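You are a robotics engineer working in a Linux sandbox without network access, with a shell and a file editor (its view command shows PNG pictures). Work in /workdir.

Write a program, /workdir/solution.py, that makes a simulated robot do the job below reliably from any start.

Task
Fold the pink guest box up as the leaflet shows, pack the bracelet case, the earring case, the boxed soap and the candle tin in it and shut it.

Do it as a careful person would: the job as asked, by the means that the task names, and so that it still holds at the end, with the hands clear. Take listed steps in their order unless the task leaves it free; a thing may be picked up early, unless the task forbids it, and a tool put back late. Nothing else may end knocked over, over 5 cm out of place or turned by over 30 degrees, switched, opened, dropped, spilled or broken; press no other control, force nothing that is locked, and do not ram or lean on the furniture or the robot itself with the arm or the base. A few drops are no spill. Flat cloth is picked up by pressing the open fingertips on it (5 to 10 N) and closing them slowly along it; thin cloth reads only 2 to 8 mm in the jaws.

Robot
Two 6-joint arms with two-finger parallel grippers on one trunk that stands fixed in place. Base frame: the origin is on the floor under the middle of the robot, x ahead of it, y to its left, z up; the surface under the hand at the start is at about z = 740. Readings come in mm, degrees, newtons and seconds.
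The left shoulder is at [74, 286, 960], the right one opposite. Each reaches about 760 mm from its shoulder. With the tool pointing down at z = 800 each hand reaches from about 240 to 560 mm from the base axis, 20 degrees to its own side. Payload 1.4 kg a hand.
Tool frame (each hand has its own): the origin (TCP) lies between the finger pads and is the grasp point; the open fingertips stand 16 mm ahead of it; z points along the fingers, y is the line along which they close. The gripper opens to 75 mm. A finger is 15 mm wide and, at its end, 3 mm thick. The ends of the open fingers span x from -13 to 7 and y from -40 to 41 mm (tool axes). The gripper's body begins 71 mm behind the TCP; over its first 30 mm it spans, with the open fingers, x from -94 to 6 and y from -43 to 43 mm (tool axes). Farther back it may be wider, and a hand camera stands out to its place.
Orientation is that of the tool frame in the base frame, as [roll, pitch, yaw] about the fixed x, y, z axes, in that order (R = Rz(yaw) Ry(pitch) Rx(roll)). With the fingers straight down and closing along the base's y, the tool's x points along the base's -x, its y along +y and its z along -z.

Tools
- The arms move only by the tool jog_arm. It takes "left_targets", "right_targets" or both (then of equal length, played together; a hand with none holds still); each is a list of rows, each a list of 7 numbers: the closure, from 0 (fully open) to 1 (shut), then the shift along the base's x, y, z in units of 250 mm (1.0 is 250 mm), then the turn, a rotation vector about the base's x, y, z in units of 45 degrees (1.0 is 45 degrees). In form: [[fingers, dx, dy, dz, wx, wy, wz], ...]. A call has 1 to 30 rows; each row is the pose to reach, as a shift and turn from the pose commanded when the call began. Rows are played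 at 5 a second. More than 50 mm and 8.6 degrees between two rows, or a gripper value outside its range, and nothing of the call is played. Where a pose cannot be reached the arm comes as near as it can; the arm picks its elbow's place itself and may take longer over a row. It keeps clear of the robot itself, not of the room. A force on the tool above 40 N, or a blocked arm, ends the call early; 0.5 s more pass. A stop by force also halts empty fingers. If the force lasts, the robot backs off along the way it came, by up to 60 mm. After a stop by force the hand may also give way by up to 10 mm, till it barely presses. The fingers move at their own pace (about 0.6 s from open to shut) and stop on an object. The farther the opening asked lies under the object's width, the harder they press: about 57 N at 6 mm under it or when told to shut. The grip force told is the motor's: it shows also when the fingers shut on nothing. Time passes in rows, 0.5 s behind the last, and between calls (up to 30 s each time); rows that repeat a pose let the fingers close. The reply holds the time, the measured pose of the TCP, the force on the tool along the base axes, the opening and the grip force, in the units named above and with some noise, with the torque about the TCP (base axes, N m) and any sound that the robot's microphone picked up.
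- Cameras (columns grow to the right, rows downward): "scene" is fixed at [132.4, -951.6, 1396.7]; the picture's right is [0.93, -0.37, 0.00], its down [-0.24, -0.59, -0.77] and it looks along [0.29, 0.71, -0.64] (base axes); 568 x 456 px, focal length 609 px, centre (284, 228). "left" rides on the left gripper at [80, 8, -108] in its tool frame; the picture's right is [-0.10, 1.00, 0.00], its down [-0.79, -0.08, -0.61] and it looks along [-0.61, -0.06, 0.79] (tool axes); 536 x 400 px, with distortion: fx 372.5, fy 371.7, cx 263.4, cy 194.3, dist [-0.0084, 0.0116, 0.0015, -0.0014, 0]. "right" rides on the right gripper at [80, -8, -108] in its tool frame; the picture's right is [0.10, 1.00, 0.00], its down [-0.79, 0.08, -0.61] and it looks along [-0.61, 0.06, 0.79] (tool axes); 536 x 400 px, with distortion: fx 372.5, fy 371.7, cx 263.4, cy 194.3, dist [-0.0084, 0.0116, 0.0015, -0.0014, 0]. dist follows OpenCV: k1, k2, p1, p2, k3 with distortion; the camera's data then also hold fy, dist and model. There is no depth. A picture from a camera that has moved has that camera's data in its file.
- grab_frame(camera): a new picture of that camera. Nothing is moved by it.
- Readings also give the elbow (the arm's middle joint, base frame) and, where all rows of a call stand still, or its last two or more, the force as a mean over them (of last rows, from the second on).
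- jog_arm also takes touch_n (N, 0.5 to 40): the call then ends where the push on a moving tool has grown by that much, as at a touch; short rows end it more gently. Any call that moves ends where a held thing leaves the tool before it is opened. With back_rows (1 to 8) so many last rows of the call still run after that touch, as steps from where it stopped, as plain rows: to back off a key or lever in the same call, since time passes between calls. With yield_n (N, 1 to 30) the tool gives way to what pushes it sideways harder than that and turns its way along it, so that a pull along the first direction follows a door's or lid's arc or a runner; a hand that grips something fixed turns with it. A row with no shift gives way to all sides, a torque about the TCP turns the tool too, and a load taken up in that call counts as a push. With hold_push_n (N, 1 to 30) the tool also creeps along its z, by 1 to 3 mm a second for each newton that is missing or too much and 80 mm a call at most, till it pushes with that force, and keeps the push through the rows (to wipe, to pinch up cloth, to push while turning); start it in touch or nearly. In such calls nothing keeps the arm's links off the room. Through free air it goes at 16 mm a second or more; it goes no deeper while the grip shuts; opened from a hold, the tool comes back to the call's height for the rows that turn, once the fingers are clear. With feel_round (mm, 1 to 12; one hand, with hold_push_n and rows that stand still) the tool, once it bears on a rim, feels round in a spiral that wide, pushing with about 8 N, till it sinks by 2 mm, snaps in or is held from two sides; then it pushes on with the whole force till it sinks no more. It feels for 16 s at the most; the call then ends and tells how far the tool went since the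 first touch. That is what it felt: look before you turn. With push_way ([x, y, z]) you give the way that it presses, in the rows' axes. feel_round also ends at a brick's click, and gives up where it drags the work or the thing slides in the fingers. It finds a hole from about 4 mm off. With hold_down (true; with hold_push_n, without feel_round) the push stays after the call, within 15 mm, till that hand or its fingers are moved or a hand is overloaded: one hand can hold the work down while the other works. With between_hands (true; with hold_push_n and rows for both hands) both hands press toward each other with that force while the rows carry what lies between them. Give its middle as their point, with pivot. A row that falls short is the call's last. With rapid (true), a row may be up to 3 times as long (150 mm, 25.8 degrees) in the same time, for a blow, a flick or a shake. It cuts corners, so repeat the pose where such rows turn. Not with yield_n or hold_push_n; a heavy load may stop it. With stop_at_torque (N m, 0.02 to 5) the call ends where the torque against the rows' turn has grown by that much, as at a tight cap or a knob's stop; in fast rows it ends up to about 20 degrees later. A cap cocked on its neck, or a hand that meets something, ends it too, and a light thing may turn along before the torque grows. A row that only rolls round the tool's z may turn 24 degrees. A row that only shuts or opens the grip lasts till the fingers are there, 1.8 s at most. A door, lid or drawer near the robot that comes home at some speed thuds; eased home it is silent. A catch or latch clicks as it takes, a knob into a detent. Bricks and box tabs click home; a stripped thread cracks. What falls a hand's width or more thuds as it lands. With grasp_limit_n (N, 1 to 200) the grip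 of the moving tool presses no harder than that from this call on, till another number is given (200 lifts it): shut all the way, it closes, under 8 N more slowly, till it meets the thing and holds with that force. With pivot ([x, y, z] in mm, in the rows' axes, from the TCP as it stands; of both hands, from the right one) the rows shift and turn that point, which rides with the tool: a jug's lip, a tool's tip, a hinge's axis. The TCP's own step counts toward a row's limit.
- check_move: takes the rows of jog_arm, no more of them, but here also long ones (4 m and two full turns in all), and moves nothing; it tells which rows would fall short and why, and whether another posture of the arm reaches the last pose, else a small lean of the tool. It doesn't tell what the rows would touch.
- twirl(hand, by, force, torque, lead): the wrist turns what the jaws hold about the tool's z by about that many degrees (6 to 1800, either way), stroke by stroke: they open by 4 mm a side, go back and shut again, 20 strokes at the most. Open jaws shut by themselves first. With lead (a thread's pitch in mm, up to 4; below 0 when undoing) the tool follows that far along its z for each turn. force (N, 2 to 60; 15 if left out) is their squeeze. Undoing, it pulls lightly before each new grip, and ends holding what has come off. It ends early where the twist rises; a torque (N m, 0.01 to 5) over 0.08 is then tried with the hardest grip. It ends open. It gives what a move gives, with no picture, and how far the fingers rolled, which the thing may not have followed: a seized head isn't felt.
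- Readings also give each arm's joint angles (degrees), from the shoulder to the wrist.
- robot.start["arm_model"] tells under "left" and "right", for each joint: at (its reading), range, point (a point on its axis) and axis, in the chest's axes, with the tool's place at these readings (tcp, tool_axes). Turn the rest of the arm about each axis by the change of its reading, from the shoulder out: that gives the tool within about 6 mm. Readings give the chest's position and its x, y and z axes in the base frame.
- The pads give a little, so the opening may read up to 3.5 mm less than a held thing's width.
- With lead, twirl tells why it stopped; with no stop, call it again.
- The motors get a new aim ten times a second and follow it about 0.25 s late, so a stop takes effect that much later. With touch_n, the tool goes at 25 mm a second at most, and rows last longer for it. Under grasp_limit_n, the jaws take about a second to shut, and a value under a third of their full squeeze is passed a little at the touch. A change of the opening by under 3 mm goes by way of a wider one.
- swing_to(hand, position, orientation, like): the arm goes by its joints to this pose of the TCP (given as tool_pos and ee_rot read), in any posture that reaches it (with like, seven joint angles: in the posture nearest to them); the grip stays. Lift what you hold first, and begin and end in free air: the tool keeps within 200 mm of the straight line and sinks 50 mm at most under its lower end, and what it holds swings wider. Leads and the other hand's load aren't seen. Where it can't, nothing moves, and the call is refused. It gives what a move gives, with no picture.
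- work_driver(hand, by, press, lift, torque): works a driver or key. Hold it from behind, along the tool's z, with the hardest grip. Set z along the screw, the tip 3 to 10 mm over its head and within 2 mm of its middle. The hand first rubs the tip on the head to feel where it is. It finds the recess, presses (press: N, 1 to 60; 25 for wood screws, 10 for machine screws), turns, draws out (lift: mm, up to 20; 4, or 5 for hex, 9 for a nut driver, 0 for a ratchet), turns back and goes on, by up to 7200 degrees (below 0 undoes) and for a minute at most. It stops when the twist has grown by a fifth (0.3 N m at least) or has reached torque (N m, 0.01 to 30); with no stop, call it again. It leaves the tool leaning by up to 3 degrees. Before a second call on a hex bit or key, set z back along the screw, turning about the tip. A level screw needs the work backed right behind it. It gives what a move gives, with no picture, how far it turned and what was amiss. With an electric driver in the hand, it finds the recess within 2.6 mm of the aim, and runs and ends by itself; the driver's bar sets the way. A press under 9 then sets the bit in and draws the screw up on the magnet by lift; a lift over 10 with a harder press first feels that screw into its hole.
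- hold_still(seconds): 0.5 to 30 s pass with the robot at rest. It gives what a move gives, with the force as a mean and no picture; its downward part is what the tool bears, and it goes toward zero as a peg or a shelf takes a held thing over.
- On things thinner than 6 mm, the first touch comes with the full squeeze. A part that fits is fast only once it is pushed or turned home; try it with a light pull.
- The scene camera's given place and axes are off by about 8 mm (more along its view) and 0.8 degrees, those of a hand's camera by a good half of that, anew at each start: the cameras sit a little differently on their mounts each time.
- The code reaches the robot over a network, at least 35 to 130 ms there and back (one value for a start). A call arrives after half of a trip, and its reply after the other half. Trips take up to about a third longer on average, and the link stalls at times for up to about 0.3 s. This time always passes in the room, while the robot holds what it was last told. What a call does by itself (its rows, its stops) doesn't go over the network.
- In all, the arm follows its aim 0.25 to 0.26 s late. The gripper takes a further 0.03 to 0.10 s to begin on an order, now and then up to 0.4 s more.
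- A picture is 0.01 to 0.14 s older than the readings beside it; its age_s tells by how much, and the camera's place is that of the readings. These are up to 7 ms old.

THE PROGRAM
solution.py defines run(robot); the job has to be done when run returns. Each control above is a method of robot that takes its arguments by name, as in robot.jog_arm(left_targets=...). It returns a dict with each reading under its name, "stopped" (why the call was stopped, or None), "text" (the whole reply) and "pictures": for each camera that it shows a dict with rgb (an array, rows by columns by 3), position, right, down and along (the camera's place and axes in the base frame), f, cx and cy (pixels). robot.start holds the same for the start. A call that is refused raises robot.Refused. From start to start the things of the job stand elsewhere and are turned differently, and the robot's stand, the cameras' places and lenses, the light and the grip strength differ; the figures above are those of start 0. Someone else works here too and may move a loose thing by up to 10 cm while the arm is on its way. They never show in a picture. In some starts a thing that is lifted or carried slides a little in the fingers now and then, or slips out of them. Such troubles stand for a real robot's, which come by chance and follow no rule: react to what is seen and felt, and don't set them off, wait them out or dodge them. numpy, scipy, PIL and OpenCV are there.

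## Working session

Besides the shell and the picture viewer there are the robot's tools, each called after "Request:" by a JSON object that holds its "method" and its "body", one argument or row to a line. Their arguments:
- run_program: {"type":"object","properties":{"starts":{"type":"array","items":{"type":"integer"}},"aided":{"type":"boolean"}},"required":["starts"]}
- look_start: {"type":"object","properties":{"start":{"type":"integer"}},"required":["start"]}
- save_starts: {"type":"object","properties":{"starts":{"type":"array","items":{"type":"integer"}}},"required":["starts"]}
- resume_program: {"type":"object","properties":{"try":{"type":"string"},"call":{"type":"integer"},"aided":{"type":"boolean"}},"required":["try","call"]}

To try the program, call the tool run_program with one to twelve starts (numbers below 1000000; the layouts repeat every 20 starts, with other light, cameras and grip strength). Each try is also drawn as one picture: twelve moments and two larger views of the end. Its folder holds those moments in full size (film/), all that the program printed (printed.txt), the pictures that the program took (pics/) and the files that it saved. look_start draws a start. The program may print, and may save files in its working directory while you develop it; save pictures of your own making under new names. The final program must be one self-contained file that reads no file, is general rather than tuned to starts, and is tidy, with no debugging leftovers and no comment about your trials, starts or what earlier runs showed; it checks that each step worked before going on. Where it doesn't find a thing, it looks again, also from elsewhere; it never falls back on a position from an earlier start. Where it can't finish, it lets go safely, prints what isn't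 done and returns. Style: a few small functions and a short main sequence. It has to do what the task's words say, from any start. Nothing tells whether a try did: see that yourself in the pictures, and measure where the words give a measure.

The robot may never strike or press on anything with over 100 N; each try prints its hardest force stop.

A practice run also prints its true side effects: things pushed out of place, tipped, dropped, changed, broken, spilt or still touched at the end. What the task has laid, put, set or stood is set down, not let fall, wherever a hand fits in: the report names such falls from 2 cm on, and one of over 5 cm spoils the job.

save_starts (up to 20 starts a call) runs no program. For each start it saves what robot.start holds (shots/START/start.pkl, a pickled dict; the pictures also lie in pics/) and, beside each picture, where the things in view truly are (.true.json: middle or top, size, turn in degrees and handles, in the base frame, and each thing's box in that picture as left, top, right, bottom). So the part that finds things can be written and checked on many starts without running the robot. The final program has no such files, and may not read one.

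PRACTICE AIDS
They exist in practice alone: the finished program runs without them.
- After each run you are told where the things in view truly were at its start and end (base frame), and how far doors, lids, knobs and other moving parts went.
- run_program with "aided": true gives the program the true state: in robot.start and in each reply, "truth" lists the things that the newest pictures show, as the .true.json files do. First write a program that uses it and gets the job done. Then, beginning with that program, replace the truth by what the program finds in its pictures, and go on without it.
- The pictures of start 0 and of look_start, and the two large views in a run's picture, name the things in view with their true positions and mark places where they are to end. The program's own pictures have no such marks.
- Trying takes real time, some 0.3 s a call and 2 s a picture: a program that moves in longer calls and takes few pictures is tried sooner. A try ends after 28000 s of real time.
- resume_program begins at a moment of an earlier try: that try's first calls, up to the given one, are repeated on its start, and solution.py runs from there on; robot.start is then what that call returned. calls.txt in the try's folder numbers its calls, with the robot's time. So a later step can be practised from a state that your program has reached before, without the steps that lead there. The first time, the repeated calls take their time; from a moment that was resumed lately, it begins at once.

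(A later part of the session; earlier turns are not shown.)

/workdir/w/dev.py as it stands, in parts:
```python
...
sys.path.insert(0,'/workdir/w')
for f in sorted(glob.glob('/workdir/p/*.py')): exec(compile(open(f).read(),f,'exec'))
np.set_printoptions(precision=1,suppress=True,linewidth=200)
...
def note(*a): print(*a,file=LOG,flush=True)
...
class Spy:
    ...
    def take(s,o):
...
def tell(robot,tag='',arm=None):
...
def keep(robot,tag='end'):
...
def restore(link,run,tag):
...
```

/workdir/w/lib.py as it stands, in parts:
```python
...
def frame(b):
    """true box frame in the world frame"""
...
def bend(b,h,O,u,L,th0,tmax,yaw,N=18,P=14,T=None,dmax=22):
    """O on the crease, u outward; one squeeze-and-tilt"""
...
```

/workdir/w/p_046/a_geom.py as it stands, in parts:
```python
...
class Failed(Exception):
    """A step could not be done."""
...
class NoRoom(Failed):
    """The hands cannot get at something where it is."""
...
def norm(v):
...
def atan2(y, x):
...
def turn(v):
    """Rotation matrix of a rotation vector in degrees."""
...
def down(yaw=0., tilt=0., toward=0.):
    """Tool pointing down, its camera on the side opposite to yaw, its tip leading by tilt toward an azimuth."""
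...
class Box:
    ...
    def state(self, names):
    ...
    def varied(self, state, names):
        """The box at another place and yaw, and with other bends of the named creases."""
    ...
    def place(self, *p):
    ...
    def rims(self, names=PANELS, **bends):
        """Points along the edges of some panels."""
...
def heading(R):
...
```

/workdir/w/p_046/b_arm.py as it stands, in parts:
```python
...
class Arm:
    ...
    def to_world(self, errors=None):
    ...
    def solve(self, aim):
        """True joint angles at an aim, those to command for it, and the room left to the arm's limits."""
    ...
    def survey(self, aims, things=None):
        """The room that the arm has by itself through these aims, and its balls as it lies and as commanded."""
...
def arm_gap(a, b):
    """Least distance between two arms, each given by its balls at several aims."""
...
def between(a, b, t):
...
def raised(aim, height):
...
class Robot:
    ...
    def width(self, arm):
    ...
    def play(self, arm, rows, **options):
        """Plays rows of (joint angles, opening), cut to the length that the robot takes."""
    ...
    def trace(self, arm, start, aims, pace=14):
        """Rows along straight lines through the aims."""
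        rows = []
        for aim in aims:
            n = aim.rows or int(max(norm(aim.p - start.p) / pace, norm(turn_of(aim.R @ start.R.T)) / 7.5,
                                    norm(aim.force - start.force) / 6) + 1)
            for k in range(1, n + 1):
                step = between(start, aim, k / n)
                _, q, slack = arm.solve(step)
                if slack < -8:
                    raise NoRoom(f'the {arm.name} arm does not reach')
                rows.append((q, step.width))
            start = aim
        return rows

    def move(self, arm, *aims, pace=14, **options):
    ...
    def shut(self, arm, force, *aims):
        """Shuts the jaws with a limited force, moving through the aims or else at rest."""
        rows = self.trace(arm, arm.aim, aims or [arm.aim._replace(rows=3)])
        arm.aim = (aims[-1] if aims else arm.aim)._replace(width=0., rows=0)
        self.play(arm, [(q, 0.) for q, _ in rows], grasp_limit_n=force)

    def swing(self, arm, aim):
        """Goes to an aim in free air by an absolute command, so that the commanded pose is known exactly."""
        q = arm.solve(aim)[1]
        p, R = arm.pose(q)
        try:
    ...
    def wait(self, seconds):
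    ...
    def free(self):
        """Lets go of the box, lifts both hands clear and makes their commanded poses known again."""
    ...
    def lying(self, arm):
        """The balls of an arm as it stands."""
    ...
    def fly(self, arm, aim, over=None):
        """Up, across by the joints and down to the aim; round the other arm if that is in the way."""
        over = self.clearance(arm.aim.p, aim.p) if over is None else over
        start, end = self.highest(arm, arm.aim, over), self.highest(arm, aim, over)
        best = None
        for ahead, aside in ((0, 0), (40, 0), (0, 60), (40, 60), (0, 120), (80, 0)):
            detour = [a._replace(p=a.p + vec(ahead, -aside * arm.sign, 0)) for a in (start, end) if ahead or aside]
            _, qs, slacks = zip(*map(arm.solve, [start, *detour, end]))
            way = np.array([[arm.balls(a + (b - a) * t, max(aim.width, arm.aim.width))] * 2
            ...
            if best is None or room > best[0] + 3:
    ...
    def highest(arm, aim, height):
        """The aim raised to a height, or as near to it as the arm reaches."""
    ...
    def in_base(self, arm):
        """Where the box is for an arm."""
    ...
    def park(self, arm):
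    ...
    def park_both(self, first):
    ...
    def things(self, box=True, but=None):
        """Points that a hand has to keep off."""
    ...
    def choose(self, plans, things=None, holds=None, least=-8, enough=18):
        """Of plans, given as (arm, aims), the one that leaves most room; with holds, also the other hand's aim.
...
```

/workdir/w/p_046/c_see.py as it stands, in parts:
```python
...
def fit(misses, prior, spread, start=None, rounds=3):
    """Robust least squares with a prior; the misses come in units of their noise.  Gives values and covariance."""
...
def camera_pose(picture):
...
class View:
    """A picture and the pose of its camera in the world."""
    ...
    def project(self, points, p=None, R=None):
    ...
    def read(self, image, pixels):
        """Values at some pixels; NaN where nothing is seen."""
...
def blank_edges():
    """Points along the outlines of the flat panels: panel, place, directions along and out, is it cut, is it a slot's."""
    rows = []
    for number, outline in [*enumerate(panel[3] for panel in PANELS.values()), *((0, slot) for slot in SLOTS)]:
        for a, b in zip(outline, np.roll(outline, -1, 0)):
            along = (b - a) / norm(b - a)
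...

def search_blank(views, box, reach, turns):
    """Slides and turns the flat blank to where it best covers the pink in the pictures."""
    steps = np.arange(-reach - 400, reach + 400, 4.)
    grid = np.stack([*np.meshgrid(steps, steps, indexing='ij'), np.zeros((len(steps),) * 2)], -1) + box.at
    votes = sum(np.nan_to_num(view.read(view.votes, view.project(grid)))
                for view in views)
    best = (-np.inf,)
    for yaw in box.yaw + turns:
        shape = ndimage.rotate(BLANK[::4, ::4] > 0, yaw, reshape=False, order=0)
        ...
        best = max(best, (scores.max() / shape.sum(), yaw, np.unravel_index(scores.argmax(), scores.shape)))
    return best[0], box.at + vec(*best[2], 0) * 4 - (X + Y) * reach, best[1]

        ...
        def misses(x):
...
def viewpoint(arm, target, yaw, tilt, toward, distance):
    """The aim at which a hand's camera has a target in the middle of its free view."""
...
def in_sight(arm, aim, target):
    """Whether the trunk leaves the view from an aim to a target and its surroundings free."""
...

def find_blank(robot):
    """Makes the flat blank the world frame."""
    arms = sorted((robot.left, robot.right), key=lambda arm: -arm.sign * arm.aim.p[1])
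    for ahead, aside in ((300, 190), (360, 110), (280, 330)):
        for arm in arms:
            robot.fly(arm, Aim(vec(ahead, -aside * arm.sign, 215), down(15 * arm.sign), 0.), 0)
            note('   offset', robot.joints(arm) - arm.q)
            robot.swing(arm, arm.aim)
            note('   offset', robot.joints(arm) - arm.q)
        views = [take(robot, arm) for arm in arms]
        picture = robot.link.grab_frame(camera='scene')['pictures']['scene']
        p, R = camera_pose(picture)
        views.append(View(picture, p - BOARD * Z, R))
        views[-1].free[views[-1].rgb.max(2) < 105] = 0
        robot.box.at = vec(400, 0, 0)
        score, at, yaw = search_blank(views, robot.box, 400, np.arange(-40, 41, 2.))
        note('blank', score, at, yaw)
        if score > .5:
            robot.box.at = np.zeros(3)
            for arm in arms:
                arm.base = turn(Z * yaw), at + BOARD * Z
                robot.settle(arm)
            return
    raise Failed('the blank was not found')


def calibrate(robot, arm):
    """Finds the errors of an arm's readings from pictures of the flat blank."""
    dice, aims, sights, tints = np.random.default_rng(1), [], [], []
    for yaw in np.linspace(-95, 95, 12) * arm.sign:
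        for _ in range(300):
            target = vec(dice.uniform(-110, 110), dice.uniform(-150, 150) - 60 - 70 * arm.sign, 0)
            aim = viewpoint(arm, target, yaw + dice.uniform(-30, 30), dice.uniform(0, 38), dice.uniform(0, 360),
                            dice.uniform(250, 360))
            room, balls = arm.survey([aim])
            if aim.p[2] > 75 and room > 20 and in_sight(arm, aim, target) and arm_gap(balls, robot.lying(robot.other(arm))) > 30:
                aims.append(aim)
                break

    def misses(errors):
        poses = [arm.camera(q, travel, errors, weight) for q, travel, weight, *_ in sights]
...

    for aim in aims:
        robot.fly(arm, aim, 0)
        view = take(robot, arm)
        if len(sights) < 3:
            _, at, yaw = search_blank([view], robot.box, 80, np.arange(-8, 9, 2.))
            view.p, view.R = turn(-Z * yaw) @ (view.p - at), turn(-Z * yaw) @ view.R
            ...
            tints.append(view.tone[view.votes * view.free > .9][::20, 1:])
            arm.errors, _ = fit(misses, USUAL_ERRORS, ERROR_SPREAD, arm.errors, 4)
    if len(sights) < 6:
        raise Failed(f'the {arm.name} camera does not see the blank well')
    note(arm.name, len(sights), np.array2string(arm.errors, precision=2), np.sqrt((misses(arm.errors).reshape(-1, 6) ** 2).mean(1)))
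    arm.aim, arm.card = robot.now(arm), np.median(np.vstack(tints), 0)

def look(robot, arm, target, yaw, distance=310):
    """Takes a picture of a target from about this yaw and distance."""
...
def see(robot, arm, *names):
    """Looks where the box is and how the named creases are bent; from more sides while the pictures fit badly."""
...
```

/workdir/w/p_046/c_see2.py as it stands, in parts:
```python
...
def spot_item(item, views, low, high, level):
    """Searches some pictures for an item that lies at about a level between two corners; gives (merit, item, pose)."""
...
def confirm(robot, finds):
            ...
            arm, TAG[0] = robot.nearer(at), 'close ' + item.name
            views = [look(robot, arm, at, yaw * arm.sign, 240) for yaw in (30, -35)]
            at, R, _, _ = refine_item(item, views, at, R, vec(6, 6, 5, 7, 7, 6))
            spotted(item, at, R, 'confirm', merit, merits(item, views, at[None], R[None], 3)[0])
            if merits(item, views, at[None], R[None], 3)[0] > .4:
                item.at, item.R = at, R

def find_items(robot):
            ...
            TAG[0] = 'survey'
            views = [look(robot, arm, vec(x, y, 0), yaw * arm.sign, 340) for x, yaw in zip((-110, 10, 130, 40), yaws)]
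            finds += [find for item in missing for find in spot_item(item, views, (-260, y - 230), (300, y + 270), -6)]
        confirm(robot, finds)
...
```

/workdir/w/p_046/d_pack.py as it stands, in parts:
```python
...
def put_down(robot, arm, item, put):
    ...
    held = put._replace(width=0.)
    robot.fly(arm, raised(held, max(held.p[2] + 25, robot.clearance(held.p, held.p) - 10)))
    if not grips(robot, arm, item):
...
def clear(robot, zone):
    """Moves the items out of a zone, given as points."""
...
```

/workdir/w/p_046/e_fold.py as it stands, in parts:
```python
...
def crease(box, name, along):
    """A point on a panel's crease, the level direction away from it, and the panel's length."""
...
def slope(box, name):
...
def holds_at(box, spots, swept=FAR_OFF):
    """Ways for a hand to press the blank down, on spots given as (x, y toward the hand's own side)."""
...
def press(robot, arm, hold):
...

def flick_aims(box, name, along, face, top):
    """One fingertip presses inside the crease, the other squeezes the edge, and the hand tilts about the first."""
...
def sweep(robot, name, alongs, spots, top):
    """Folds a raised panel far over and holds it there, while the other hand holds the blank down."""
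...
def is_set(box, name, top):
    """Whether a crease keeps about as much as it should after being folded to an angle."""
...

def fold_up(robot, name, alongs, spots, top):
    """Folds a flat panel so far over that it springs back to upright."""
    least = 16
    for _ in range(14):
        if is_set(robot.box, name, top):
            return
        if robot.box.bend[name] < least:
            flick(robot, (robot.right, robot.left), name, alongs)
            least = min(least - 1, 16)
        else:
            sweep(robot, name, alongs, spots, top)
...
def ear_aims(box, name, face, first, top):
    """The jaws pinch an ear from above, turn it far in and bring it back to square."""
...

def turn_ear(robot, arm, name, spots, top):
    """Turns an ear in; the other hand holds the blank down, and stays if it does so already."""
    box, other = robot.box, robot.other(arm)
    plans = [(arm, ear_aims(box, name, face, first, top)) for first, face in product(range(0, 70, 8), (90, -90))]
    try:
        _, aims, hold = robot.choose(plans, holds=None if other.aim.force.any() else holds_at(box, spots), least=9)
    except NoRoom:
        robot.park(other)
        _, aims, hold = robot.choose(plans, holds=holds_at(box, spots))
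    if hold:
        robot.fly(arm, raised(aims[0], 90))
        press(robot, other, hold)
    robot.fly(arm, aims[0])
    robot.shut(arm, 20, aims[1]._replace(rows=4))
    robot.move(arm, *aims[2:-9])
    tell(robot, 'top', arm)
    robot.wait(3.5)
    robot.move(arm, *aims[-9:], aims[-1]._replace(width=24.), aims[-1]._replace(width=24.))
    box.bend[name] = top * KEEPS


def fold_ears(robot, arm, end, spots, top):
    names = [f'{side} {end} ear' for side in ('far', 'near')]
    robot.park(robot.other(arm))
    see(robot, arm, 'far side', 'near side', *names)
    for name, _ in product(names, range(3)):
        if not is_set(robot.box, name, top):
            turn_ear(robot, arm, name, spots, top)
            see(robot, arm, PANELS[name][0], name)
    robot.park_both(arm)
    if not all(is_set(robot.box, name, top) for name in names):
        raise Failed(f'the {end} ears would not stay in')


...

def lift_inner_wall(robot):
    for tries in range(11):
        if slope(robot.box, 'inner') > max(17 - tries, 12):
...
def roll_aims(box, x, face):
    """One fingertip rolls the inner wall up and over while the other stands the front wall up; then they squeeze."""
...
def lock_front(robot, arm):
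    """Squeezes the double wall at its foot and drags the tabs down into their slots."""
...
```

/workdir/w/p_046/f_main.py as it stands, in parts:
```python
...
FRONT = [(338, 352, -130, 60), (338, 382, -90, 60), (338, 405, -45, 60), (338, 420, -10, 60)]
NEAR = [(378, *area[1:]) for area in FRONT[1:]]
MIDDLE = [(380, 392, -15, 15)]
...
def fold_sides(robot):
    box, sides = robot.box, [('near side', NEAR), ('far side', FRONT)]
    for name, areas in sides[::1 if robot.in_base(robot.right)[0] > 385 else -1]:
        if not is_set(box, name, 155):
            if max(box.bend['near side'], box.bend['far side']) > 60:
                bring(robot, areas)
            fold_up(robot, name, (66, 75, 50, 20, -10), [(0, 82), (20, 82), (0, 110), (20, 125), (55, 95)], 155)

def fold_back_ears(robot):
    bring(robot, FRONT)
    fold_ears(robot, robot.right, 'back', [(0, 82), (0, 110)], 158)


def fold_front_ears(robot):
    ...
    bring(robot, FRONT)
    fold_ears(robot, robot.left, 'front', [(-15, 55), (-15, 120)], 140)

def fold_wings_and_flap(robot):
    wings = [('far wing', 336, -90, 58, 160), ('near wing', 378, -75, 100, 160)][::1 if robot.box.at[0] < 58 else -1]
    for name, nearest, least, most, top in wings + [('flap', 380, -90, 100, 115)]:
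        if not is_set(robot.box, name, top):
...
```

View /workdir/w/a.png

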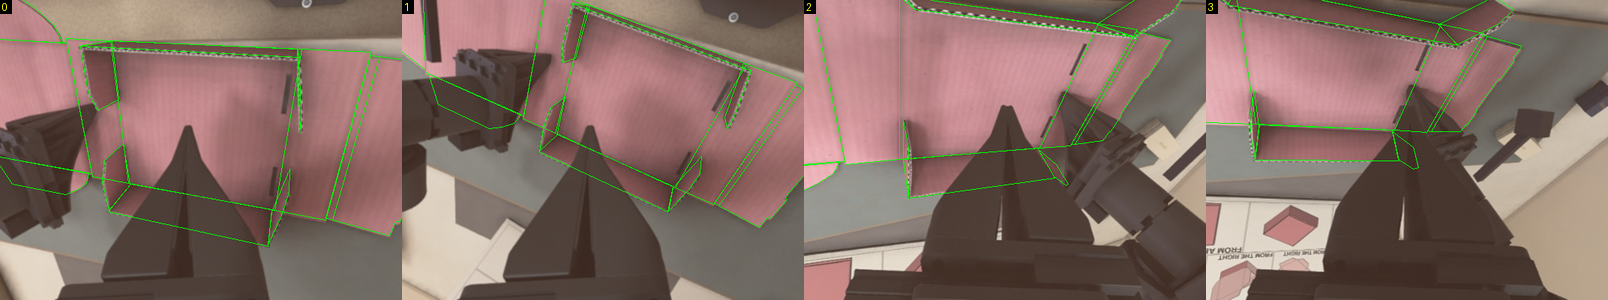

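```bash
cd /workdir; cat > w/ed.py <<'E'
def sub(f,a,b,n=1):
    p='/workdir/p/'+f+'.py'; s=open(p).read()
    assert s.count(a)>=1,(f,a); assert n==0 or s.count(a)==n,(f,a,s.count(a)); open(p,'w').write(s.replace(a,b))
def func(f,name,new):
    """replace a top-level function"""
    import re
    p='/workdir/p/'+f+'.py'; s=open(p).read(); m=re.search(r'^def '+name+r'\(.*?(?=^\S|\Z)',s[s.index('def '+name+'('):].replace('\n','\n',1),re.S|re.M) if 0 else None
    i=s.index('\ndef '+name+'(')+1; m=re.search(r'\n\n\n(?=\S)',s[i:]); j=i+m.start() if m else len(s.rstrip('\n'))
    open(p,'w').write(s[:i]+new.strip('\n')+s[j:] if new else s[:i]+s[j+3:])
E
python3 - <<'E'
import sys; sys.path.insert(0,'/workdir/w')
from ed import *
# --- arm
sub('b_arm',"""        rows = []
        for aim in aims:
            n = aim.rows""","""        rows, least = [], min(-8, arm.solve(start)[2] - 5)
        for aim in aims:
            n = aim.rows""")
sub('b_arm',"                if slack < -8:\n","                if slack < least:\n")
sub('b_arm','''round the other arm if that is in the way."""
''','''round the other arm if that is in the way."""
        if arm.solve(aim)[2] < -8:
            raise NoRoom(f'the {arm.name} arm does not reach')
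''')
# --- see
func('c_see','find_blank','''
def find_blank(robot):
    """Makes the flat blank the world frame."""
    for arm in (robot.left, robot.right):
        arm.base, arm.errors = (np.eye(3), BOARD * Z), USUAL_ERRORS
        arm.aim = robot.now(arm)
    arms = sorted((robot.left, robot.right), key=lambda arm: -arm.sign * arm.aim.p[1])
    for ahead, aside in ((300, 190), (360, 110), (280, 330)):
        for arm in arms:
            robot.fly(arm, Aim(vec(ahead, -aside * arm.sign, 215), down(15 * arm.sign), 0.), 0)
            robot.swing(arm, arm.aim)
        views = [take(robot, arm) for arm in arms]
        picture = robot.link.grab_frame(camera='scene')['pictures']['scene']
        p, R = camera_pose(picture)
        views.append(View(picture, p - BOARD * Z, R))
        views[-1].free[views[-1].rgb.max(2) < 105] = 0
        score, at, yaw = search_blank(views, vec(400, 0, 0), 400, np.arange(-40, 41, 2.))
        note('blank', score, at, yaw)
        if score > .5:
            for arm in arms:
                arm.base = turn(Z * yaw), at + BOARD * Z
                arm.aim = robot.now(arm)
            return
    raise Failed('the blank was not found')


def varied_views(robot, arm):
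    """Pictures of the flat blank, each from another posture of the arm."""
    dice = np.random.default_rng(1)
    for yaw in np.linspace(-95, 95, 12) * arm.sign:
        for _ in range(300):
            target = vec(dice.uniform(-110, 110), dice.uniform(-150, 150) - 60 - 70 * arm.sign, 0)
            aim = viewpoint(arm, target, yaw + dice.uniform(-30, 30), *dice.uniform((0, 0, 250), (38, 360, 360)))
            room, balls = arm.survey([aim])
            if aim.p[2] > 75 and room > 20 and in_sight(arm, aim, target) and arm_gap(balls, robot.lying(robot.other(arm))) > 30:
                robot.fly(arm, aim, 0)
                yield take(robot, arm)
                break
''')
s=open('/workdir/p/c_see.py').read(); i=s.index("    dice, aims, sights, tints"); j=s.index("    def misses(errors):")
open('/workdir/p/c_see.py','w').write(s[:i]+"    sights, tints = [], []\n\n"+s[j:])
sub('c_see',"""    for aim in aims:
        robot.fly(arm, aim, 0)
        view = take(robot, arm)
        if len(sights) < 3:
            _, at, yaw = search_blank([view], robot.box, 80,""","""    for view in varied_views(robot, arm):
        if len(sights) < 3:
            _, at, yaw = search_blank([view], NONE, 80,""")
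sub('c_see',"arm.errors, _ = fit(misses, USUAL_ERRORS, ERROR_SPREAD, arm.errors, 4)\n","arm.errors, _ = fit(misses, USUAL_ERRORS, ERROR_SPREAD, arm.errors, 4)\n            arm.aim = robot.now(arm)\n")
sub('c_see',"    arm.aim, arm.card = robot.now(arm), np.median(np.vstack(tints), 0)","    arm.card = np.median(np.vstack(tints), 0)")
sub('c_see',"def search_blank(views, box, reach, turns):","def search_blank(views, near, reach, turns):")
sub('c_see',"-1) + box.at\n    votes = sum(np.nan_to_num(view.read(view.votes, view.project(grid)))\n                for view in views)","-1) + near\n    votes = sum(np.nan_to_num(view.read(view.votes, view.project(grid))) for view in views)")
sub('c_see',"for yaw in box.yaw + turns:","for yaw in turns:")
sub('c_see',"return best[0], box.at + vec","return best[0], near + vec")
# --- items
sub('c_see2',"""            views = [look(robot, arm, at, yaw * arm.sign, 240) for yaw in (30, -35)]
""","""            try:
                views = [look(robot, arm, at, yaw * arm.sign, 240) for yaw in (30, -35)]
            except NoRoom:
                continue
""")
sub('c_see2',"""            views = [look(robot, arm, vec(x, y, 0), yaw * arm.sign, 340) for x, yaw in zip((-110, 10, 130, 40), yaws)]
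            finds += [find for item in missing for find in spot_item(item, views, (-260, y - 230), (300, y + 270), -6)]""",
"""            trunk = robot.box.at[0] - robot.in_base(arm)[0] + TRUNK[-1, 0]
            xs = np.linspace(max(-110, trunk + 60), 130, 3)
            views = [look(robot, arm, vec(x, y, 0), yaw * arm.sign, 340) for x, yaw in zip((*xs, xs[1] - 20), yaws)]
            finds += [find for item in missing for find in spot_item(item, views, (trunk, y - 230), (300, y + 270), -6)]""")
# --- fold
func('e_fold','flick_aims','''
def flick_aims(box, name, along, face, top, push):
    """One fingertip presses inside the crease, the other squeezes the edge, and the hand tilts about the first."""
    at, out, length = crease(box, name, along)
    upright = down(atan2(out[1], out[0]) + face)
    s, edge = -np.sign(upright[:, 1] @ out), length * cos(slope(box, name))
    inside = min(67 - edge, 20)

    def aim(z, tilt, width, force, rows):
        R = turn(np.cross(out, Z) * tilt) @ upright
        return Aim(at - out * inside + Z * z - R[:, 1] * s * width / 2, R, width, -force * Z,
                   s * (width / 2 - 6.5 * (tilt < 0)), rows)

    span = edge + inside
    return [aim(15, -2.5, OPEN, 0, 0), aim(0, -2.5, OPEN, 0, 3), aim(0, -2.5, OPEN, push, 3), aim(0, -2.5, span, push, 3),
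            *[aim(0, tilt, span - tilt / 5, push, 1) for tilt in (top * .27, top * .63, top)],
            aim(0, top * .7, span - 6, push, 2), aim(0, 15, OPEN, push, 3), aim(0, 5, OPEN, 0, 3)]
''')
func('e_fold','flick','''
def flick(robot, arm, aims):
    robot.fly(arm, aims[0])
    robot.move(arm, *aims[1:3])
    robot.shut(arm, 13, aims[3])
    robot.play(arm, [(q, 0.) for q, _ in robot.trace(arm, aims[3], aims[4:7])], rapid=True)
    robot.wait(1)
    tell(robot, 'held', arm)
    if robot.width(arm) > 32:
        robot.wait(2.5)
    arm.aim = aims[6]._replace(width=robot.width(arm))
    robot.move(arm, aims[7]._replace(width=min(OPEN, arm.aim.width + 4)), *aims[8:])


def lift(robot, name, least, arms, alongs, tops=(33,)):
    """Flicks a flat panel up until it stays so high that a finger can get at its edge."""
    box, push = robot.box, 18
    for tries in range(12):
        if slope(box, name) >= max(least - tries, 12):
            return
        at, out, length = crease(box, name, 0)
        clear(robot, np.array([at + out * (length + d) + np.cross(out, Z) * a for d in (5, 20, 32) for a in range(-35, 36, 10)]))
        plans = [(arm, flick_aims(box, name, -along * arm.sign, face * arm.sign, top, push))
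                 for top, arm, along, face in product(tops, arms, alongs, (90, -90))]
        arm, aims, _ = robot.choose(plans, robot.things(False))
        try:
            flick(robot, arm, aims)
        except HeldUp:
            push = max(push - 2.5, 12)
            robot.free()
        box.bend[name] = max(box.bend[name], 12.)
        see(robot, arm, name)
    raise Failed(f'the {name} would not come up')
''')
func('e_fold','fold_up','''
def fold_up(robot, name, alongs, spots, top):
    """Folds a flat panel so far over that it springs back to upright."""
    for least in (16, 22, 22):
        lift(robot, name, least, (robot.right, robot.left), alongs)
        sweep(robot, name, alongs, spots, top)
        if is_set(robot.box, name, top):
            return
    raise Failed(f'the {name} would not stay up')
''')
func('e_fold','turn_ear','''
def turn_ear(robot, arm, name, spots, top):
    """Turns an ear in; False if the jaws missed it.  The other hand holds the blank down, and stays if it does so already."""
    box, other = robot.box, robot.other(arm)
    plans = [(arm, ear_aims(box, name, face, first, top)) for first, face in product(range(0, 70, 8), (90, -90))]
    try:
        _, aims, hold = robot.choose(plans, holds=None if other.aim.force.any() else holds_at(box, spots), least=9)
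    except NoRoom:
        robot.park(other)
        _, aims, hold = robot.choose(plans, holds=holds_at(box, spots))
    if hold:
        robot.fly(arm, raised(aims[0], 90))
        press(robot, other, hold)
    robot.fly(arm, aims[0])
    note('   ear', len(aims), round(heading(aims[0].R @ down())))
    tell(robot, 'at', arm)
    robot.shut(arm, 20, aims[1]._replace(rows=4))
    tell(robot, 'pinch', arm)
    if robot.width(arm) > 1:
        robot.move(arm, *aims[2:-9])
        tell(robot, 'top', arm)
        robot.wait(3.5)
        robot.move(arm, *aims[-9:])
    pinched = robot.width(arm) > 1
    robot.move(arm, *[arm.aim._replace(width=24.)] * 2)
    box.bend[name] = top * KEEPS if pinched else box.bend[name]
    return pinched
''')
func('e_fold','fold_ears','''
def fold_ears(robot, arm, end, spots, top):
    names = [f'{side} {end} ear' for side in ('far', 'near')]
    robot.park(robot.other(arm))
    see(robot, arm, 'far side', 'near side', *names)
    for name, _ in product(names, range(4)):
        if not is_set(robot.box, name, top) and not turn_ear(robot, arm, name, spots, top):
            see(robot, arm, PANELS[name][0], name)
    robot.park_both(arm)
    if not all(is_set(robot.box, name, top) for name in names):
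        raise Failed(f'the {end} ears would not stay in')
''')
func('e_fold','bring','''
def good_place(robot, areas, least, most):
    """The box as it should lie: square, in one of some areas, and from least to most mm ahead of where it first lay."""
    box, B = robot.box, robot.right.to_world()[0]
    here = robot.in_base(robot.right)[:2]
    first = here - X[:2] * (box.at @ B[:, 0])
    ranges = [(vec(max(x0, first[0] + least), y0), vec(min(x1, first[0] + most), y1)) for x0, x1, y0, y1 in areas]
    goals = [(np.clip(first, low + 4, np.maximum(low, high - 4)), max(low[0] - high[0], 0)) for low, high in ranges]
    goal, _ = min(goals, key=lambda goal: norm((goal[0] - first) * (1, 1.5)) + 20 * goal[1])
    if norm(goal - here) < 6 or any(((low - 3 < here) & (here < high + 3)).all() for low, high in ranges):
        goal = here
    return box.varied((*(box.at[:2] + B[:2, :2] @ (goal - here)), np.clip(0, heading(B) - 3, heading(B) + 3)), ())


def bring(robot, areas, least=-115, most=100):
    """Slides the box by a standing side to a good place."""
    box = robot.box
    for tries in range(4):
        goal = good_place(robot, areas, least, most)
        shift, sides = goal.at - box.at, [name for name in ('far side', 'near side') if box.bend[name] > 60]
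        if not sides or norm(shift) < 1 and abs(goal.yaw - box.yaw) < 3 + tries:
            return
        note('bring', robot.in_base(robot.right)[:2], shift, round(goal.yaw - box.yaw))
        clear(robot, np.vstack([box.rims() + (goal.rims() - box.rims()) * k for k in np.linspace(.2, 1, 8)]))
        goal.at = goal.at + shift * 4 / (norm(shift) + 4)
        plans = [(arm, [Aim(state.place(np.sign(PANELS[side][1][0]) * 88, y, 18), down(state.yaw + face), 36.) for state in (box, goal)])
                 for arm, y, side, face in product((robot.right, robot.left), (-55, -20, 20), sides, (90, -90))]
        arm, (start, end), _ = robot.choose(plans)
        robot.fly(arm, start)
        robot.shut(arm, 20)
        robot.move(arm, end._replace(width=0.), end._replace(width=0., rows=1), end._replace(rows=2), pace=8)
        box.at, box.yaw = box.at + shift, goal.yaw
        see(robot, arm, *sides)
''')
func('e_fold','lift_inner_wall','''
def lift_inner_wall(robot, least):
    lift(robot, 'inner', least, (robot.left, robot.right), (-8, 8), (42, 37, 33))
''')
sub('e_fold',"    lift_inner_wall(robot)\n","    lift_inner_wall(robot, 12)\n")
sub('f_main',"    lift_inner_wall(robot)\n","    bring(robot, FRONT)\n    lift_inner_wall(robot, 17)\n")
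sub('f_main',"[(-15, 55), (-15, 120)], 140)","[(-15, 55), (-15, 120)], 151)")
sub('f_main',"NEAR = [","FAR = [FRONT[0], (338, 380, -90, 60)]\nNEAR = [")
sub('f_main',"('far side', FRONT)]","('far side', FAR)]")
sub('f_main',"""            if max(box.bend['near side'], box.bend['far side']) > 60:
                bring(robot, areas)
""","            bring(robot, areas)\n")
sub('f_main',"[('far wing', 336, -90, 58, 160), ('near wing', 378, -75, 100, 160)]","[('far wing', 336, -115, 58, 160), ('near wing', 378, -68, 100, 160)]")
sub('f_main',"('flap', 380, -90, 100, 115)","('flap', 380, -100, 100, 115)")
E
cat > solution.py <<'E'
import sys; sys.path.insert(0,'/workdir/w')
import dev
from dev import *
def run(link):
    robot=dev.restore(link,'046_start108','fold_front_ears'); FINE[0]=.9
    box, arm = robot.box, robot.left
    see(robot, arm, 'inner')
    for n in ('far front ear','near front ear'): turn_ear(robot,arm,n,[(-15, 55), (-15, 120)],151)
    robot.park_both(arm); keep(robot,'ears')
    see(robot, arm, 'inner')
    plans = [(arm, roll_aims(box, x, face)) for x, face in product((-15, 10), (0, 180))]
    _, aims, hold = robot.choose(plans, robot.things(False), holds_at(box, [(-15, 55), (-15, 40), (-15, 70)]))
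    robot.park(robot.right)
    robot.fly(arm, aims[0])
    press(robot, robot.right, hold)
    robot.move(arm, *aims[1:19]); tell(robot,'k5',arm)
    for k in range(19,len(aims),3):
        robot.move(arm, *aims[k:k+3]); tell(robot,f'k{(k-1)/3:.1f}',arm)
    keep(robot,'rolled')
    lock_front(robot,arm)
E
```

```text
(no output)
```

Request:
{"method": "resume_program", "body": {
  "try": "046_start108",
  "call": 249,
  "aided": true
}}

```text
start 108: the program crashed; ended at 527 s after 4 calls; force stops 0; side effects: none; picture: runs/048_start108/film.png
truly, at the start (base frame, mm): pink guest box middle [346.0, -79.0, 750.0], turned -179.0 degrees; bracelet case middle [330.0, 309.0, 760.0], turned -144.0 degrees; pink guest box inside top [346.0, -80.0, 752.0], turned -179.0 degrees; earring case middle [218.0, 163.0, 762.0], turned 115.0 degrees; boxed soap middle [444.0, 347.0, 759.0], turned 48.0 degrees; candle tin middle [503.0, -434.0, 762.0], turned -2.0 degrees; pink guest box right side middle [233.0, -80.0, 750.0], turned to -0.0 degrees (shut 90.0, open 0.0); pink guest box inner wall middle [344.0, 99.0, 750.0], turned to 0.0 degrees (shut 90.0, open 0.0); packing board middle [347.0, -100.0, 744.0], turned -89.0 degrees; pink guest box wall top middle [344.0, 70.0, 750.0], turned to 0.0 degrees (shut 90.0, open 0.0); pink guest box right front ear middle [232.0, 37.0, 750.0], turned to -0.0 degrees (shut 90.0, open 0.0); pink guest box front wall middle [345.0, 40.0, 750.0], turned to -0.0 degrees (shut 90.0, open 0.0); pink guest box right back ear middle [235.0, -198.0, 750.0], turned to 0.0 degrees (shut 90.0, open 0.0); pink guest box back wall middle [348.0, -197.0, 750.0], turned to -0.0 degrees (shut 90.0, open 0.0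); pink guest box left side middle [459.0, -77.0, 750.0], turned to -0.0 degrees (shut 90.0, open 0.0); pink guest box left front ear middle [458.0, 41.0, 750.0], turned to -0.0 degrees (shut 90.0, open 0.0)
truly, at the end (base frame, mm): pink guest box middle [387.0, -85.0, 750.0], turned 179.0 degrees; bracelet case middle [329.0, 308.0, 760.0], turned -144.0 degrees; pink guest box inside top [387.0, -87.0, 752.0], turned 179.0 degrees; earring case middle [218.0, 163.0, 762.0], turned 115.0 degrees; candle tin middle [502.0, -434.0, 762.0], turned -2.0 degrees; pink guest box inner wall middle [391.0, 91.0, 759.0], turned to 10.0 degrees (shut 90.0, open 0.0); pink guest box lid middle [381.0, -316.0, 750.0], turned to 0.0 degrees (shut 90.0, open 0.0); pink guest box right lid wing middle [278.0, -317.0, 751.0], turned to 0.1 degrees (shut 90.0, open 0.0); pink guest box wall top middle [391.0, 63.0, 751.0], turned to 7.3 degrees (shut 90.0, open 0.0); pink guest box right front ear middle [331.0, 10.0, 778.0], turned to 79.0 degrees (shut 90.0, open 0.0); pink guest box front wall middle [390.0, 33.0, 751.0], turned to 0.0 degrees (shut 90.0, open 0.0); pink guest box lid flap middle [379.0, -424.0, 750.0], turned to 0.0 degrees (shut 90.0, open 0.0); pink guest box right back ear middle [327.0, -172.0, 778.0], turned to 90.0 degrees (shut 90.0, open 0.0); pink guest box back wall middle [384.0, -203.0, 750.0], turned to -0.0 degrees (shut 90.0, open 0.0); pink guest box left front ear middle [448.0, 7.0, 778.0], turned to 80.0 degrees (shut 90.0, open 0.0); pink guest box left lid wing middle [484.0, -322.0, 751.0], turned to 0.0 degrees (shut 90.0, open 0.0)
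truly, parts that move: pink guest box right side turns from 90 (shut) to 0 (open) degrees: -0 at the start, -0 to 88.6 on the way, 88.6 at the end; pink guest box inner wall turns from 90 (shut) to 0 (open) degrees: 0 at the start, 0 to 10 on the way, 10 at the end; pink guest box wall top turns from 90 (shut) to 0 (open) degrees: 0 at the start, 0 to 7.3 on the way, 7.3 at the end; pink guest box right front ear turns from 90 (shut) to 0 (open) degrees: -0 at the start, -0 to 79 on the way, 79 at the end; pink guest box front wall turns from 90 (shut) to 0 (open) degrees: -0 at the start, -0 to -0 on the way, 0 at the end; pink guest box right back ear turns from 90 (shut) to 0 (open) degrees: 0 at the start, 0 to 90 on the way, 90 at the end; pink guest box back wall turns from 90 (shut) to 0 (open) degrees: -0 at the start, -0 to -0 on the way, -0 at the end; pink guest box left side turns from 90 (shut) to 0 (open) degrees: -0 at the start, -0 to -0 on the way, -0 at the end
Traceback (most recent call last):
  File "solution.py", line 8, in run
    for n in ('far front ear','near front ear'): turn_ear(robot,arm,n,[(-15, 55), (-15, 120)],151)
                                                 ~~~~~~~~^^^^^^^^^^^^^^^^^^^^^^^^^^^^^^^^^^^^^^^^^
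  File "/workdir/p/e_fold.py", line 171, in turn_ear
    robot.fly(arm, raised(aims[0], 90))
    ~~~~~~~~~^^^^^^^^^^^^^^^^^^^^^^^^^^
  File "/workdir/p/b_arm.py", line 302, in fly
    raise NoRoom(f'the {arm.name} arm does not reach')
dev.NoRoom: the left arm does not reach
```

```bash
cd /workdir; d=$(ls -d runs/* | tail -1); echo $d; cat $d/log.txt | cut -c1-200
```

```text
runs/048_start108
253 see [39. -5.] -2.3 q0.68 err [-2.   1.5] -0.5 I=20/17
```

```bash
cd /workdir; python3 - <<'E'
import sys; sys.path.insert(0,'/workdir/w')
from ed import *
sub('e_fold',"robot.fly(arm, raised(aims[0], 90))","robot.fly(arm, robot.highest(arm, aims[0], 90))")
sub('d_pack',"robot.fly(arm, raised(held, max(","robot.fly(arm, robot.highest(arm, held, max(")
E
grep -n "raised(" p/*.py | cut -c1-150
```

```text
p/b_arm.py:160:def raised(aim, height):
p/b_arm.py:339:        while arm.solve(raised(aim, height))[2] < 0 and height > aim.p[2]:
p/b_arm.py:341:        return raised(aim, height)
p/d_pack.py:15:        if len(plans) < 300 and arm.survey([pick, raised(pick, pick.p[2] + 30)], things)[0] > -8:
p/d_pack.py:18:            plans += [(arm, [pick, raised(put, 80), put]) for put in puts]
p/d_pack.py:70:    robot.move(arm, put._replace(rows=3), put._replace(rows=1), raised(put, 70))
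p/d_pack.py:71:    robot.move(arm, raised(put, 70)._replace(width=OPEN, rows=2))
p/e_fold.py:29:    robot.fly(arm, raised(hold, hold.p[2] + 12))
p/e_fold.py:366:    robot.move(right, lid_aim(box, 178, -2), raised(lid_aim(box, 180), 120))
```

Request:
{"method": "resume_program", "body": {
  "try": "046_start108",
  "call": 249,
  "aided": true
}}

```text
start 108: the program ran to its end; ended at 609 s after 39 calls; force stops 0; side effects: guest box is still touched; guest box front is still touched; guest box inner is still touched; picture: runs/049_start108/film.png
truly, at the start (base frame, mm): pink guest box middle [346.0, -79.0, 750.0], turned -179.0 degrees; bracelet case middle [330.0, 309.0, 760.0], turned -144.0 degrees; pink guest box inside top [346.0, -80.0, 752.0], turned -179.0 degrees; earring case middle [218.0, 163.0, 762.0], turned 115.0 degrees; boxed soap middle [444.0, 347.0, 759.0], turned 48.0 degrees; candle tin middle [503.0, -434.0, 762.0], turned -2.0 degrees; pink guest box right side middle [233.0, -80.0, 750.0], turned to -0.0 degrees (shut 90.0, open 0.0); pink guest box inner wall middle [344.0, 99.0, 750.0], turned to 0.0 degrees (shut 90.0, open 0.0); packing board middle [347.0, -100.0, 744.0], turned -89.0 degrees; pink guest box wall top middle [344.0, 70.0, 750.0], turned to 0.0 degrees (shut 90.0, open 0.0); pink guest box right front ear middle [232.0, 37.0, 750.0], turned to -0.0 degrees (shut 90.0, open 0.0); pink guest box front wall middle [345.0, 40.0, 750.0], turned to -0.0 degrees (shut 90.0, open 0.0); pink guest box right back ear middle [235.0, -198.0, 750.0], turned to 0.0 degrees (shut 90.0, open 0.0); pink guest box back wall middle [348.0, -197.0, 750.0], turned to -0.0 degrees (shut 90.0, open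 0.0); pink guest box left side middle [459.0, -77.0, 750.0], turned to -0.0 degrees (shut 90.0, open 0.0); pink guest box left front ear middle [458.0, 41.0, 750.0], turned to -0.0 degrees (shut 90.0, open 0.0)
truly, at the end (base frame, mm): pink guest box middle [386.0, -84.0, 750.0], turned 179.0 degrees; bracelet case middle [329.0, 308.0, 760.0], turned -144.0 degrees; pink guest box inside top [386.0, -85.0, 752.0], turned 179.0 degrees; earring case middle [217.0, 163.0, 762.0], turned 115.0 degrees; boxed soap middle [444.0, 349.0, 759.0], turned 48.0 degrees; candle tin middle [502.0, -434.0, 762.0], turned -2.0 degrees; pink guest box front wall middle [388.0, 8.0, 777.0], turned to 89.6 degrees (shut 90.0, open 0.0); pink guest box inner wall middle [388.0, 2.0, 778.0], turned to 99.6 degrees (shut 90.0, open 0.0); pink guest box wall top middle [388.0, 5.0, 804.0], turned to 80.8 degrees (shut 90.0, open 0.0); pink guest box right front ear middle [331.0, 6.0, 777.0], turned to 89.6 degrees (shut 90.0, open 0.0); packing board middle [346.0, -100.0, 744.0], turned -89.0 degrees; pink guest box right back ear middle [327.0, -171.0, 777.0], turned to 89.9 degrees (shut 90.0, open 0.0); pink guest box back wall middle [384.0, -202.0, 750.0], turned to 0.1 degrees (shut 90.0, open 0.0); pink guest box left front ear middle [445.0, 4.0, 777.0], turned to 89.6 degrees (shut 90.0, open 0.0); pink guest box left back ear middle [441.0, -174.0, 777.0], turned to 88.9 degrees (shut 90.0, open 0.0); pink guest box right side middle [299.0, -82.0, 777.0], turned to 89.9 degrees (shut 90.0, open 0.0)
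truly, parts that move: pink guest box right side turns from 90 (shut) to 0 (open) degrees: -0 at the start, -0 to 90.1 on the way, 89.9 at the end; pink guest box inner wall turns from 90 (shut) to 0 (open) degrees: 0 at the start, 0 to 109.5 on the way, 99.6 at the end; pink guest box wall top turns from 90 (shut) to 0 (open) degrees: 0 at the start, 0 to 97 on the way, 80.8 at the end; pink guest box right front ear turns from 90 (shut) to 0 (open) degrees: -0 at the start, -0 to 150.5 on the way, 89.6 at the end; pink guest box front wall turns from 90 (shut) to 0 (open) degrees: -0 at the start, -0 to 90.5 on the way, 89.6 at the end; pink guest box right back ear turns from 90 (shut) to 0 (open) degrees: 0 at the start, 0 to 90 on the way, 89.9 at the end; pink guest box back wall turns from 90 (shut) to 0 (open) degrees: -0 at the start, -0 to 0.5 on the way, 0.1 at the end; pink guest box left side turns from 90 (shut) to 0 (open) degrees: -0 at the start, -0 to 90.1 on the way, 89.8 at the end
```

```bash
cd /workdir; d=$(ls -d runs/* | tail -1); echo $d; cat $d/log.txt | cut -c1-200
```

```text
runs/049_start108
253 see [39. -5.] -2.2 q0.68 err [-1.5  1.7] -0.5 I=20/17
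   ear 20 -5
257 at [41. -7.] -2  Sf=88 Efn=79 Eff=80 Ebn=90 Ebf=89 T=7 I=10 | l [94. 92. 39.] off [2. 3. 5.] w 45 g 0 f [ 9. -7. -0.]
258 pinch [41. -7.] -2   | l [88. 88. 33.] off [-0.  5. -1.] w 12 g 0 f [-7.  6. -0.]
259 top [40. -6.] -2  Sf=89 Eff=149 | l [107.  44.  31.] off [-1. -0. -3.] w 2 g 23 f [-6.  4.  0.]
   ear 21 9
263 at [40. -6.] -2  Sn=88 Eff=87 | l [-6. 95. 38.] off [1. 2. 4.] w 46 g 0 f [-1.  0.  1.]
264 pinch [40. -6.] -2   | l [-4. 94. 36.] off [-1.  1.  2.] w 24 g 0 f [ 5. -4.  0.]
265 top [40. -6.] -2  Sn=87 Efn=150 | l [-23.  48.  37.] off [ 2. -1.  3.] w 3 g 22 f [ 6. -9. -1.]
KEPT ears 270 568.9 cpu 6
274 see [40. -4.] -1.9 q0.71 err [-0.2  0.6] -0.1 I=21/17
278 k5 [40. -6.] -2  Sn=89 Sf=88 Efn=88 F=52 T=31 I=26 | l [ 27. 128.  67.] off [-2. -1.  4.] w 58 g 0 f [0. 2. 4.]
279 k6.0 [40. -6.] -2  F=70 T=27 I=23 | l [ 27. 105.  72.] off [-1.  0.  5.] w 58 g 0 f [-1.  2.  0.]
280 k7.0 [40. -6.] -2  Efn=89 Eff=89 F=84 T=25 I=21 | l [26. 84. 70.] off [-1. -1.  6.] w 56 g 0 f [-2.  2.  1.]
281 k8.0 [40. -6.] -2  Efn=90 Eff=90 F=90 T=32 I=26 | l [28. 73. 66.] off [ 0. -4.  9.] w 54 g 0 f [ 5. -2.  2.]
282 k9.0 [40. -6.] -2  F=88 T=67 I=29 | l [27. 69. 48.] off [-1. -5.  0.] w 54 g 1 f [-6.  5.  3.]
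283 k10.0 [40. -6.] -2  Sf=89 F=87 T=89 I=31 | l [27. 70. 35.] off [ 0. -3.  5.] w 42 g 3 f [-1. -0.  4.]
284 k11.0 [40. -6.] -2  Sn=90 F=89 T=97 I=56 | l [27. 77. 24.] off [-0. -1. 10.] w 23 g 5 f [-7.  6.  5.]
KEPT rolled 284 598.8 cpu 11
286 shut [40. -6.] -2  F=90 T=71 I=110 | l [28. 83.  4.] off [-0. -1. -7.] w 8 g 52 f [ 2. -3.  0.]
   ! 287 ['heard: click, click']
287 down [40. -6.] -2  T=81 I=100 | l [28. 84. -1.] off [ 0. -0. -3.] w 9 g 10 f [ 0. -2. 21.]
```

```bash
cd /workdir; python3 - <<'E'
import sys; sys.path.insert(0,'/workdir/w')
from ed import *
sub('b_arm',"""        self.play(arm, [(q, 0.) for q, _ in rows], grasp_limit_n=force)
""","""        self.play(arm, [(q, 0.) for q, _ in rows], grasp_limit_n=force)
        for _ in range(5):
            if self.reading[arm.name + '_finger_force'] < .6 * min(force, 40):
                note('   closing', round(self.width(arm)), self.reading[arm.name + '_finger_force'])
                self.wait(.5)
""")
E
cat > solution.py <<'E'
import sys; sys.path.insert(0,'/workdir/w')
import dev
from dev import *
def run(link):
    robot=dev.restore(link,'049_start108','rolled'); FINE[0]=.7
    box, arm = robot.box, robot.left
    R = arm.aim.R
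    x = (arm.aim.p - box.at) @ box.way(1, 0, 0)
    deep, grip = Aim(box.place(x, 79, 0), R, 32., -20 * Z, rows=6), Aim(box.place(x, 88, 11), R, 0., rows=4)
    robot.move(arm, deep, deep._replace(rows=1), deep._replace(p=deep.p + Z * 11, force=NONE, rows=4)); tell(robot,'deep',arm)
    robot.shut(arm, 200, grip); tell(robot, 'shut', arm)
    robot.shut(arm, 5, grip, grip._replace(p=box.place(x, 88, 24),force=8*Z)); tell(robot,'up',arm)
    g=grip._replace(p=box.place(x, 88, 22))
    robot.shut(arm, 10, g,g); tell(robot,'regrip',arm)
    for z,f in ((18,8),(14,16),(10,22),(6,26),(2,28)):
        robot.shut(arm, 10, grip._replace(p=box.place(x, 88, z), force=-f * Z, rows=3)); tell(robot, f'down {z} {f}', arm)
E
```

```text
(no output)
```

Request:
{"method": "resume_program", "body": {
  "try": "049_start108",
  "call": 284,
  "aided": true
}}

```text
start 108: the program crashed; ended at 601 s after 1 calls; force stops 1, the hardest at 40 N; side effects: guest box is still touched; guest box front is still touched; guest box inner is still touched; picture: runs/050_start108/film.png
truly, at the start (base frame, mm): pink guest box middle [346.0, -79.0, 750.0], turned -179.0 degrees; bracelet case middle [330.0, 309.0, 760.0], turned -144.0 degrees; pink guest box inside top [346.0, -80.0, 752.0], turned -179.0 degrees; earring case middle [218.0, 163.0, 762.0], turned 115.0 degrees; boxed soap middle [444.0, 347.0, 759.0], turned 48.0 degrees; candle tin middle [503.0, -434.0, 762.0], turned -2.0 degrees; pink guest box right side middle [233.0, -80.0, 750.0], turned to -0.0 degrees (shut 90.0, open 0.0); pink guest box inner wall middle [344.0, 99.0, 750.0], turned to 0.0 degrees (shut 90.0, open 0.0); packing board middle [347.0, -100.0, 744.0], turned -89.0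 degrees; pink guest box wall top middle [344.0, 70.0, 750.0], turned to 0.0 degrees (shut 90.0, open 0.0); pink guest box right front ear middle [232.0, 37.0, 750.0], turned to -0.0 degrees (shut 90.0, open 0.0); pink guest box front wall middle [345.0, 40.0, 750.0], turned to -0.0 degrees (shut 90.0, open 0.0); pink guest box right back ear middle [235.0, -198.0, 750.0], turned to 0.0 degrees (shut 90.0, open 0.0); pink guest box back wall middle [348.0, -197.0, 750.0], turned to -0.0 degrees (shut 90.0, open 0.0); pink guest box left side middle [459.0, -77.0, 750.0], turned to -0.0 degrees (shut 90.0, open 0.0); pink guest box left front ear middle [458.0, 41.0, 750.0], turned to -0.0 degrees (shut 90.0, open 0.0)
truly, at the end (base frame, mm): pink guest box middle [387.0, -82.0, 750.0], turned 179.0 degrees; bracelet case middle [329.0, 308.0, 760.0], turned -144.0 degrees; pink guest box inside top [387.0, -84.0, 752.0], turned 179.0 degrees; earring case middle [217.0, 163.0, 762.0], turned 115.0 degrees; boxed soap middle [444.0, 349.0, 759.0], turned 48.0 degrees; candle tin middle [502.0, -434.0, 762.0], turned -2.0 degrees; pink guest box inner wall middle [389.0, -7.0, 779.0], turned to 60.9 degrees (shut 90.0, open 0.0); pink guest box front wall middle [389.0, 10.0, 777.0], turned to 88.8 degrees (shut 90.0, open 0.0); pink guest box wall top middle [389.0, 7.0, 803.0], turned to 96.3 degrees (shut 90.0, open 0.0); pink guest box right front ear middle [332.0, 7.0, 777.0], turned to 89.5 degrees (shut 90.0, open 0.0); packing board middle [346.0, -100.0, 744.0], turned -89.0 degrees; pink guest box right back ear middle [327.0, -169.0, 777.0], turned to 89.9 degrees (shut 90.0, open 0.0); pink guest box back wall middle [384.0, -201.0, 750.0], turned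 to 0.0 degrees (shut 90.0, open 0.0); pink guest box left front ear middle [446.0, 5.0, 777.0], turned to 89.5 degrees (shut 90.0, open 0.0); pink guest box left back ear middle [442.0, -173.0, 777.0], turned to 88.9 degrees (shut 90.0, open 0.0); pink guest box right side middle [300.0, -80.0, 777.0], turned to 90.0 degrees (shut 90.0, open 0.0)
truly, parts that move: pink guest box right side turns from 90 (shut) to 0 (open) degrees: -0 at the start, -0 to 90 on the way, 90 at the end; pink guest box inner wall turns from 90 (shut) to 0 (open) degrees: 0 at the start, 0 to 60.9 on the way, 60.9 at the end; pink guest box wall top turns from 90 (shut) to 0 (open) degrees: 0 at the start, 0 to 97.2 on the way, 96.3 at the end; pink guest box right front ear turns from 90 (shut) to 0 (open) degrees: -0 at the start, -0 to 150.8 on the way, 89.5 at the end; pink guest box front wall turns from 90 (shut) to 0 (open) degrees: -0 at the start, -0 to 89.6 on the way, 88.8 at the end; pink guest box right back ear turns from 90 (shut) to 0 (open) degrees: 0 at the start, 0 to 90 on the way, 89.9 at the end; pink guest box back wall turns from 90 (shut) to 0 (open) degrees: -0 at the start, -0 to 0.6 on the way, 0 at the end; pink guest box left side turns from 90 (shut) to 0 (open) degrees: -0 at the start, -0 to 89.3 on the way, 88.1 at the end
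Traceback (most recent call last):
  File "solution.py", line 10, in run
    robot.move(arm, deep, deep._replace(rows=1), deep._replace(p=deep.p + Z * 11, force=NONE, rows=4)); tell(robot,'deep',arm)
    ~~~~~~~~~~^^^^^^^^^^^^^^^^^^^^^^^^^^^^^^^^^^^^^^^^^^^^^^^^^^^^^^^^^^^^^^^^^^^^^^^^^^^^^^^^^^^^^^^^
  File "/workdir/p/b_arm.py", line 249, in move
    self.play(arm, rows, **options)
    ~~~~~~~~~^^^^^^^^^^^^^^^^^^^^^^
  File "/workdir/p/b_arm.py", line 226, in play
    self.heed(self.link.jog_arm(**{arm.name + '_targets': targets}, **options))
    ~~~~~~~~~^^^^^^^^^^^^^^^^^^^^^^^^^^^^^^^^^^^^^^^^^^^^^^^^^^^^^^^^^^^^^^^^^^
  File "/workdir/p/b_arm.py", line 205, in heed
    raise HeldUp(reading['stopped'])
dev.HeldUp: stopped in row 5 (left hand): the force on the tool passed its limit at 40 N (the readings are from after the stop); the commanded pose is now the measured one
```

```bash
cd /workdir; d=$(ls -d runs/* | tail -1); echo $d; cat $d/log.txt | cut -c1-200
```

```text
runs/050_start108
   ! 285 ['stopped in row 5 (left hand): the force on the tool passed its limit at 40 N (the readings are from after the stop); the commanded pose is now the measured one']
```

```bash
cd /workdir; cat > solution.py <<'E'
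import sys; sys.path.insert(0,'/workdir/w')
import dev
from dev import *
def run(link):
    robot=dev.restore(link,'049_start108','rolled'); FINE[0]=.7
    box, arm = robot.box, robot.left
    R = arm.aim.R
    x = (arm.aim.p - box.at) @ box.way(1, 0, 0)
    deep, grip = Aim(box.place(x, 79, 0), R, 32., -20 * Z, rows=6), Aim(box.place(x, 88, 11), R, 0., rows=4)
    a=arm.aim; note(a.p,a.force,a.width,a.lever,arm.solve(a)[1]-arm.q)
    for t in np.linspace(0,1,5)[1:]:
        robot.move(arm,between(a,deep,t)._replace(rows=3)); tell(robot,f'deep{t:.2f}',arm)
    robot.move(arm, deep._replace(p=deep.p + Z * 11, force=NONE, rows=4)); tell(robot,'deep',arm)
    robot.shut(arm, 200, grip); tell(robot, 'shut', arm)
    robot.shut(arm, 5, grip, grip._replace(p=box.place(x, 88, 24),force=8*Z)); tell(robot,'up',arm)
    g=grip._replace(p=box.place(x, 88, 22))
    robot.shut(arm, 10, g,g); tell(robot,'regrip',arm)
    for z,f in ((18,8),(14,16),(10,22),(6,26),(2,28)):
        robot.shut(arm, 10, grip._replace(p=box.place(x, 88, z), force=-f * Z, rows=3)); tell(robot, f'down {z} {f}', arm)
E
cat > w/l.sh <<'E'
cd /workdir; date; d=$(ls -d runs/* | tail -1); echo $d; cat $d/log.txt | cut -c1-200
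E
```

```text
(no output)
```

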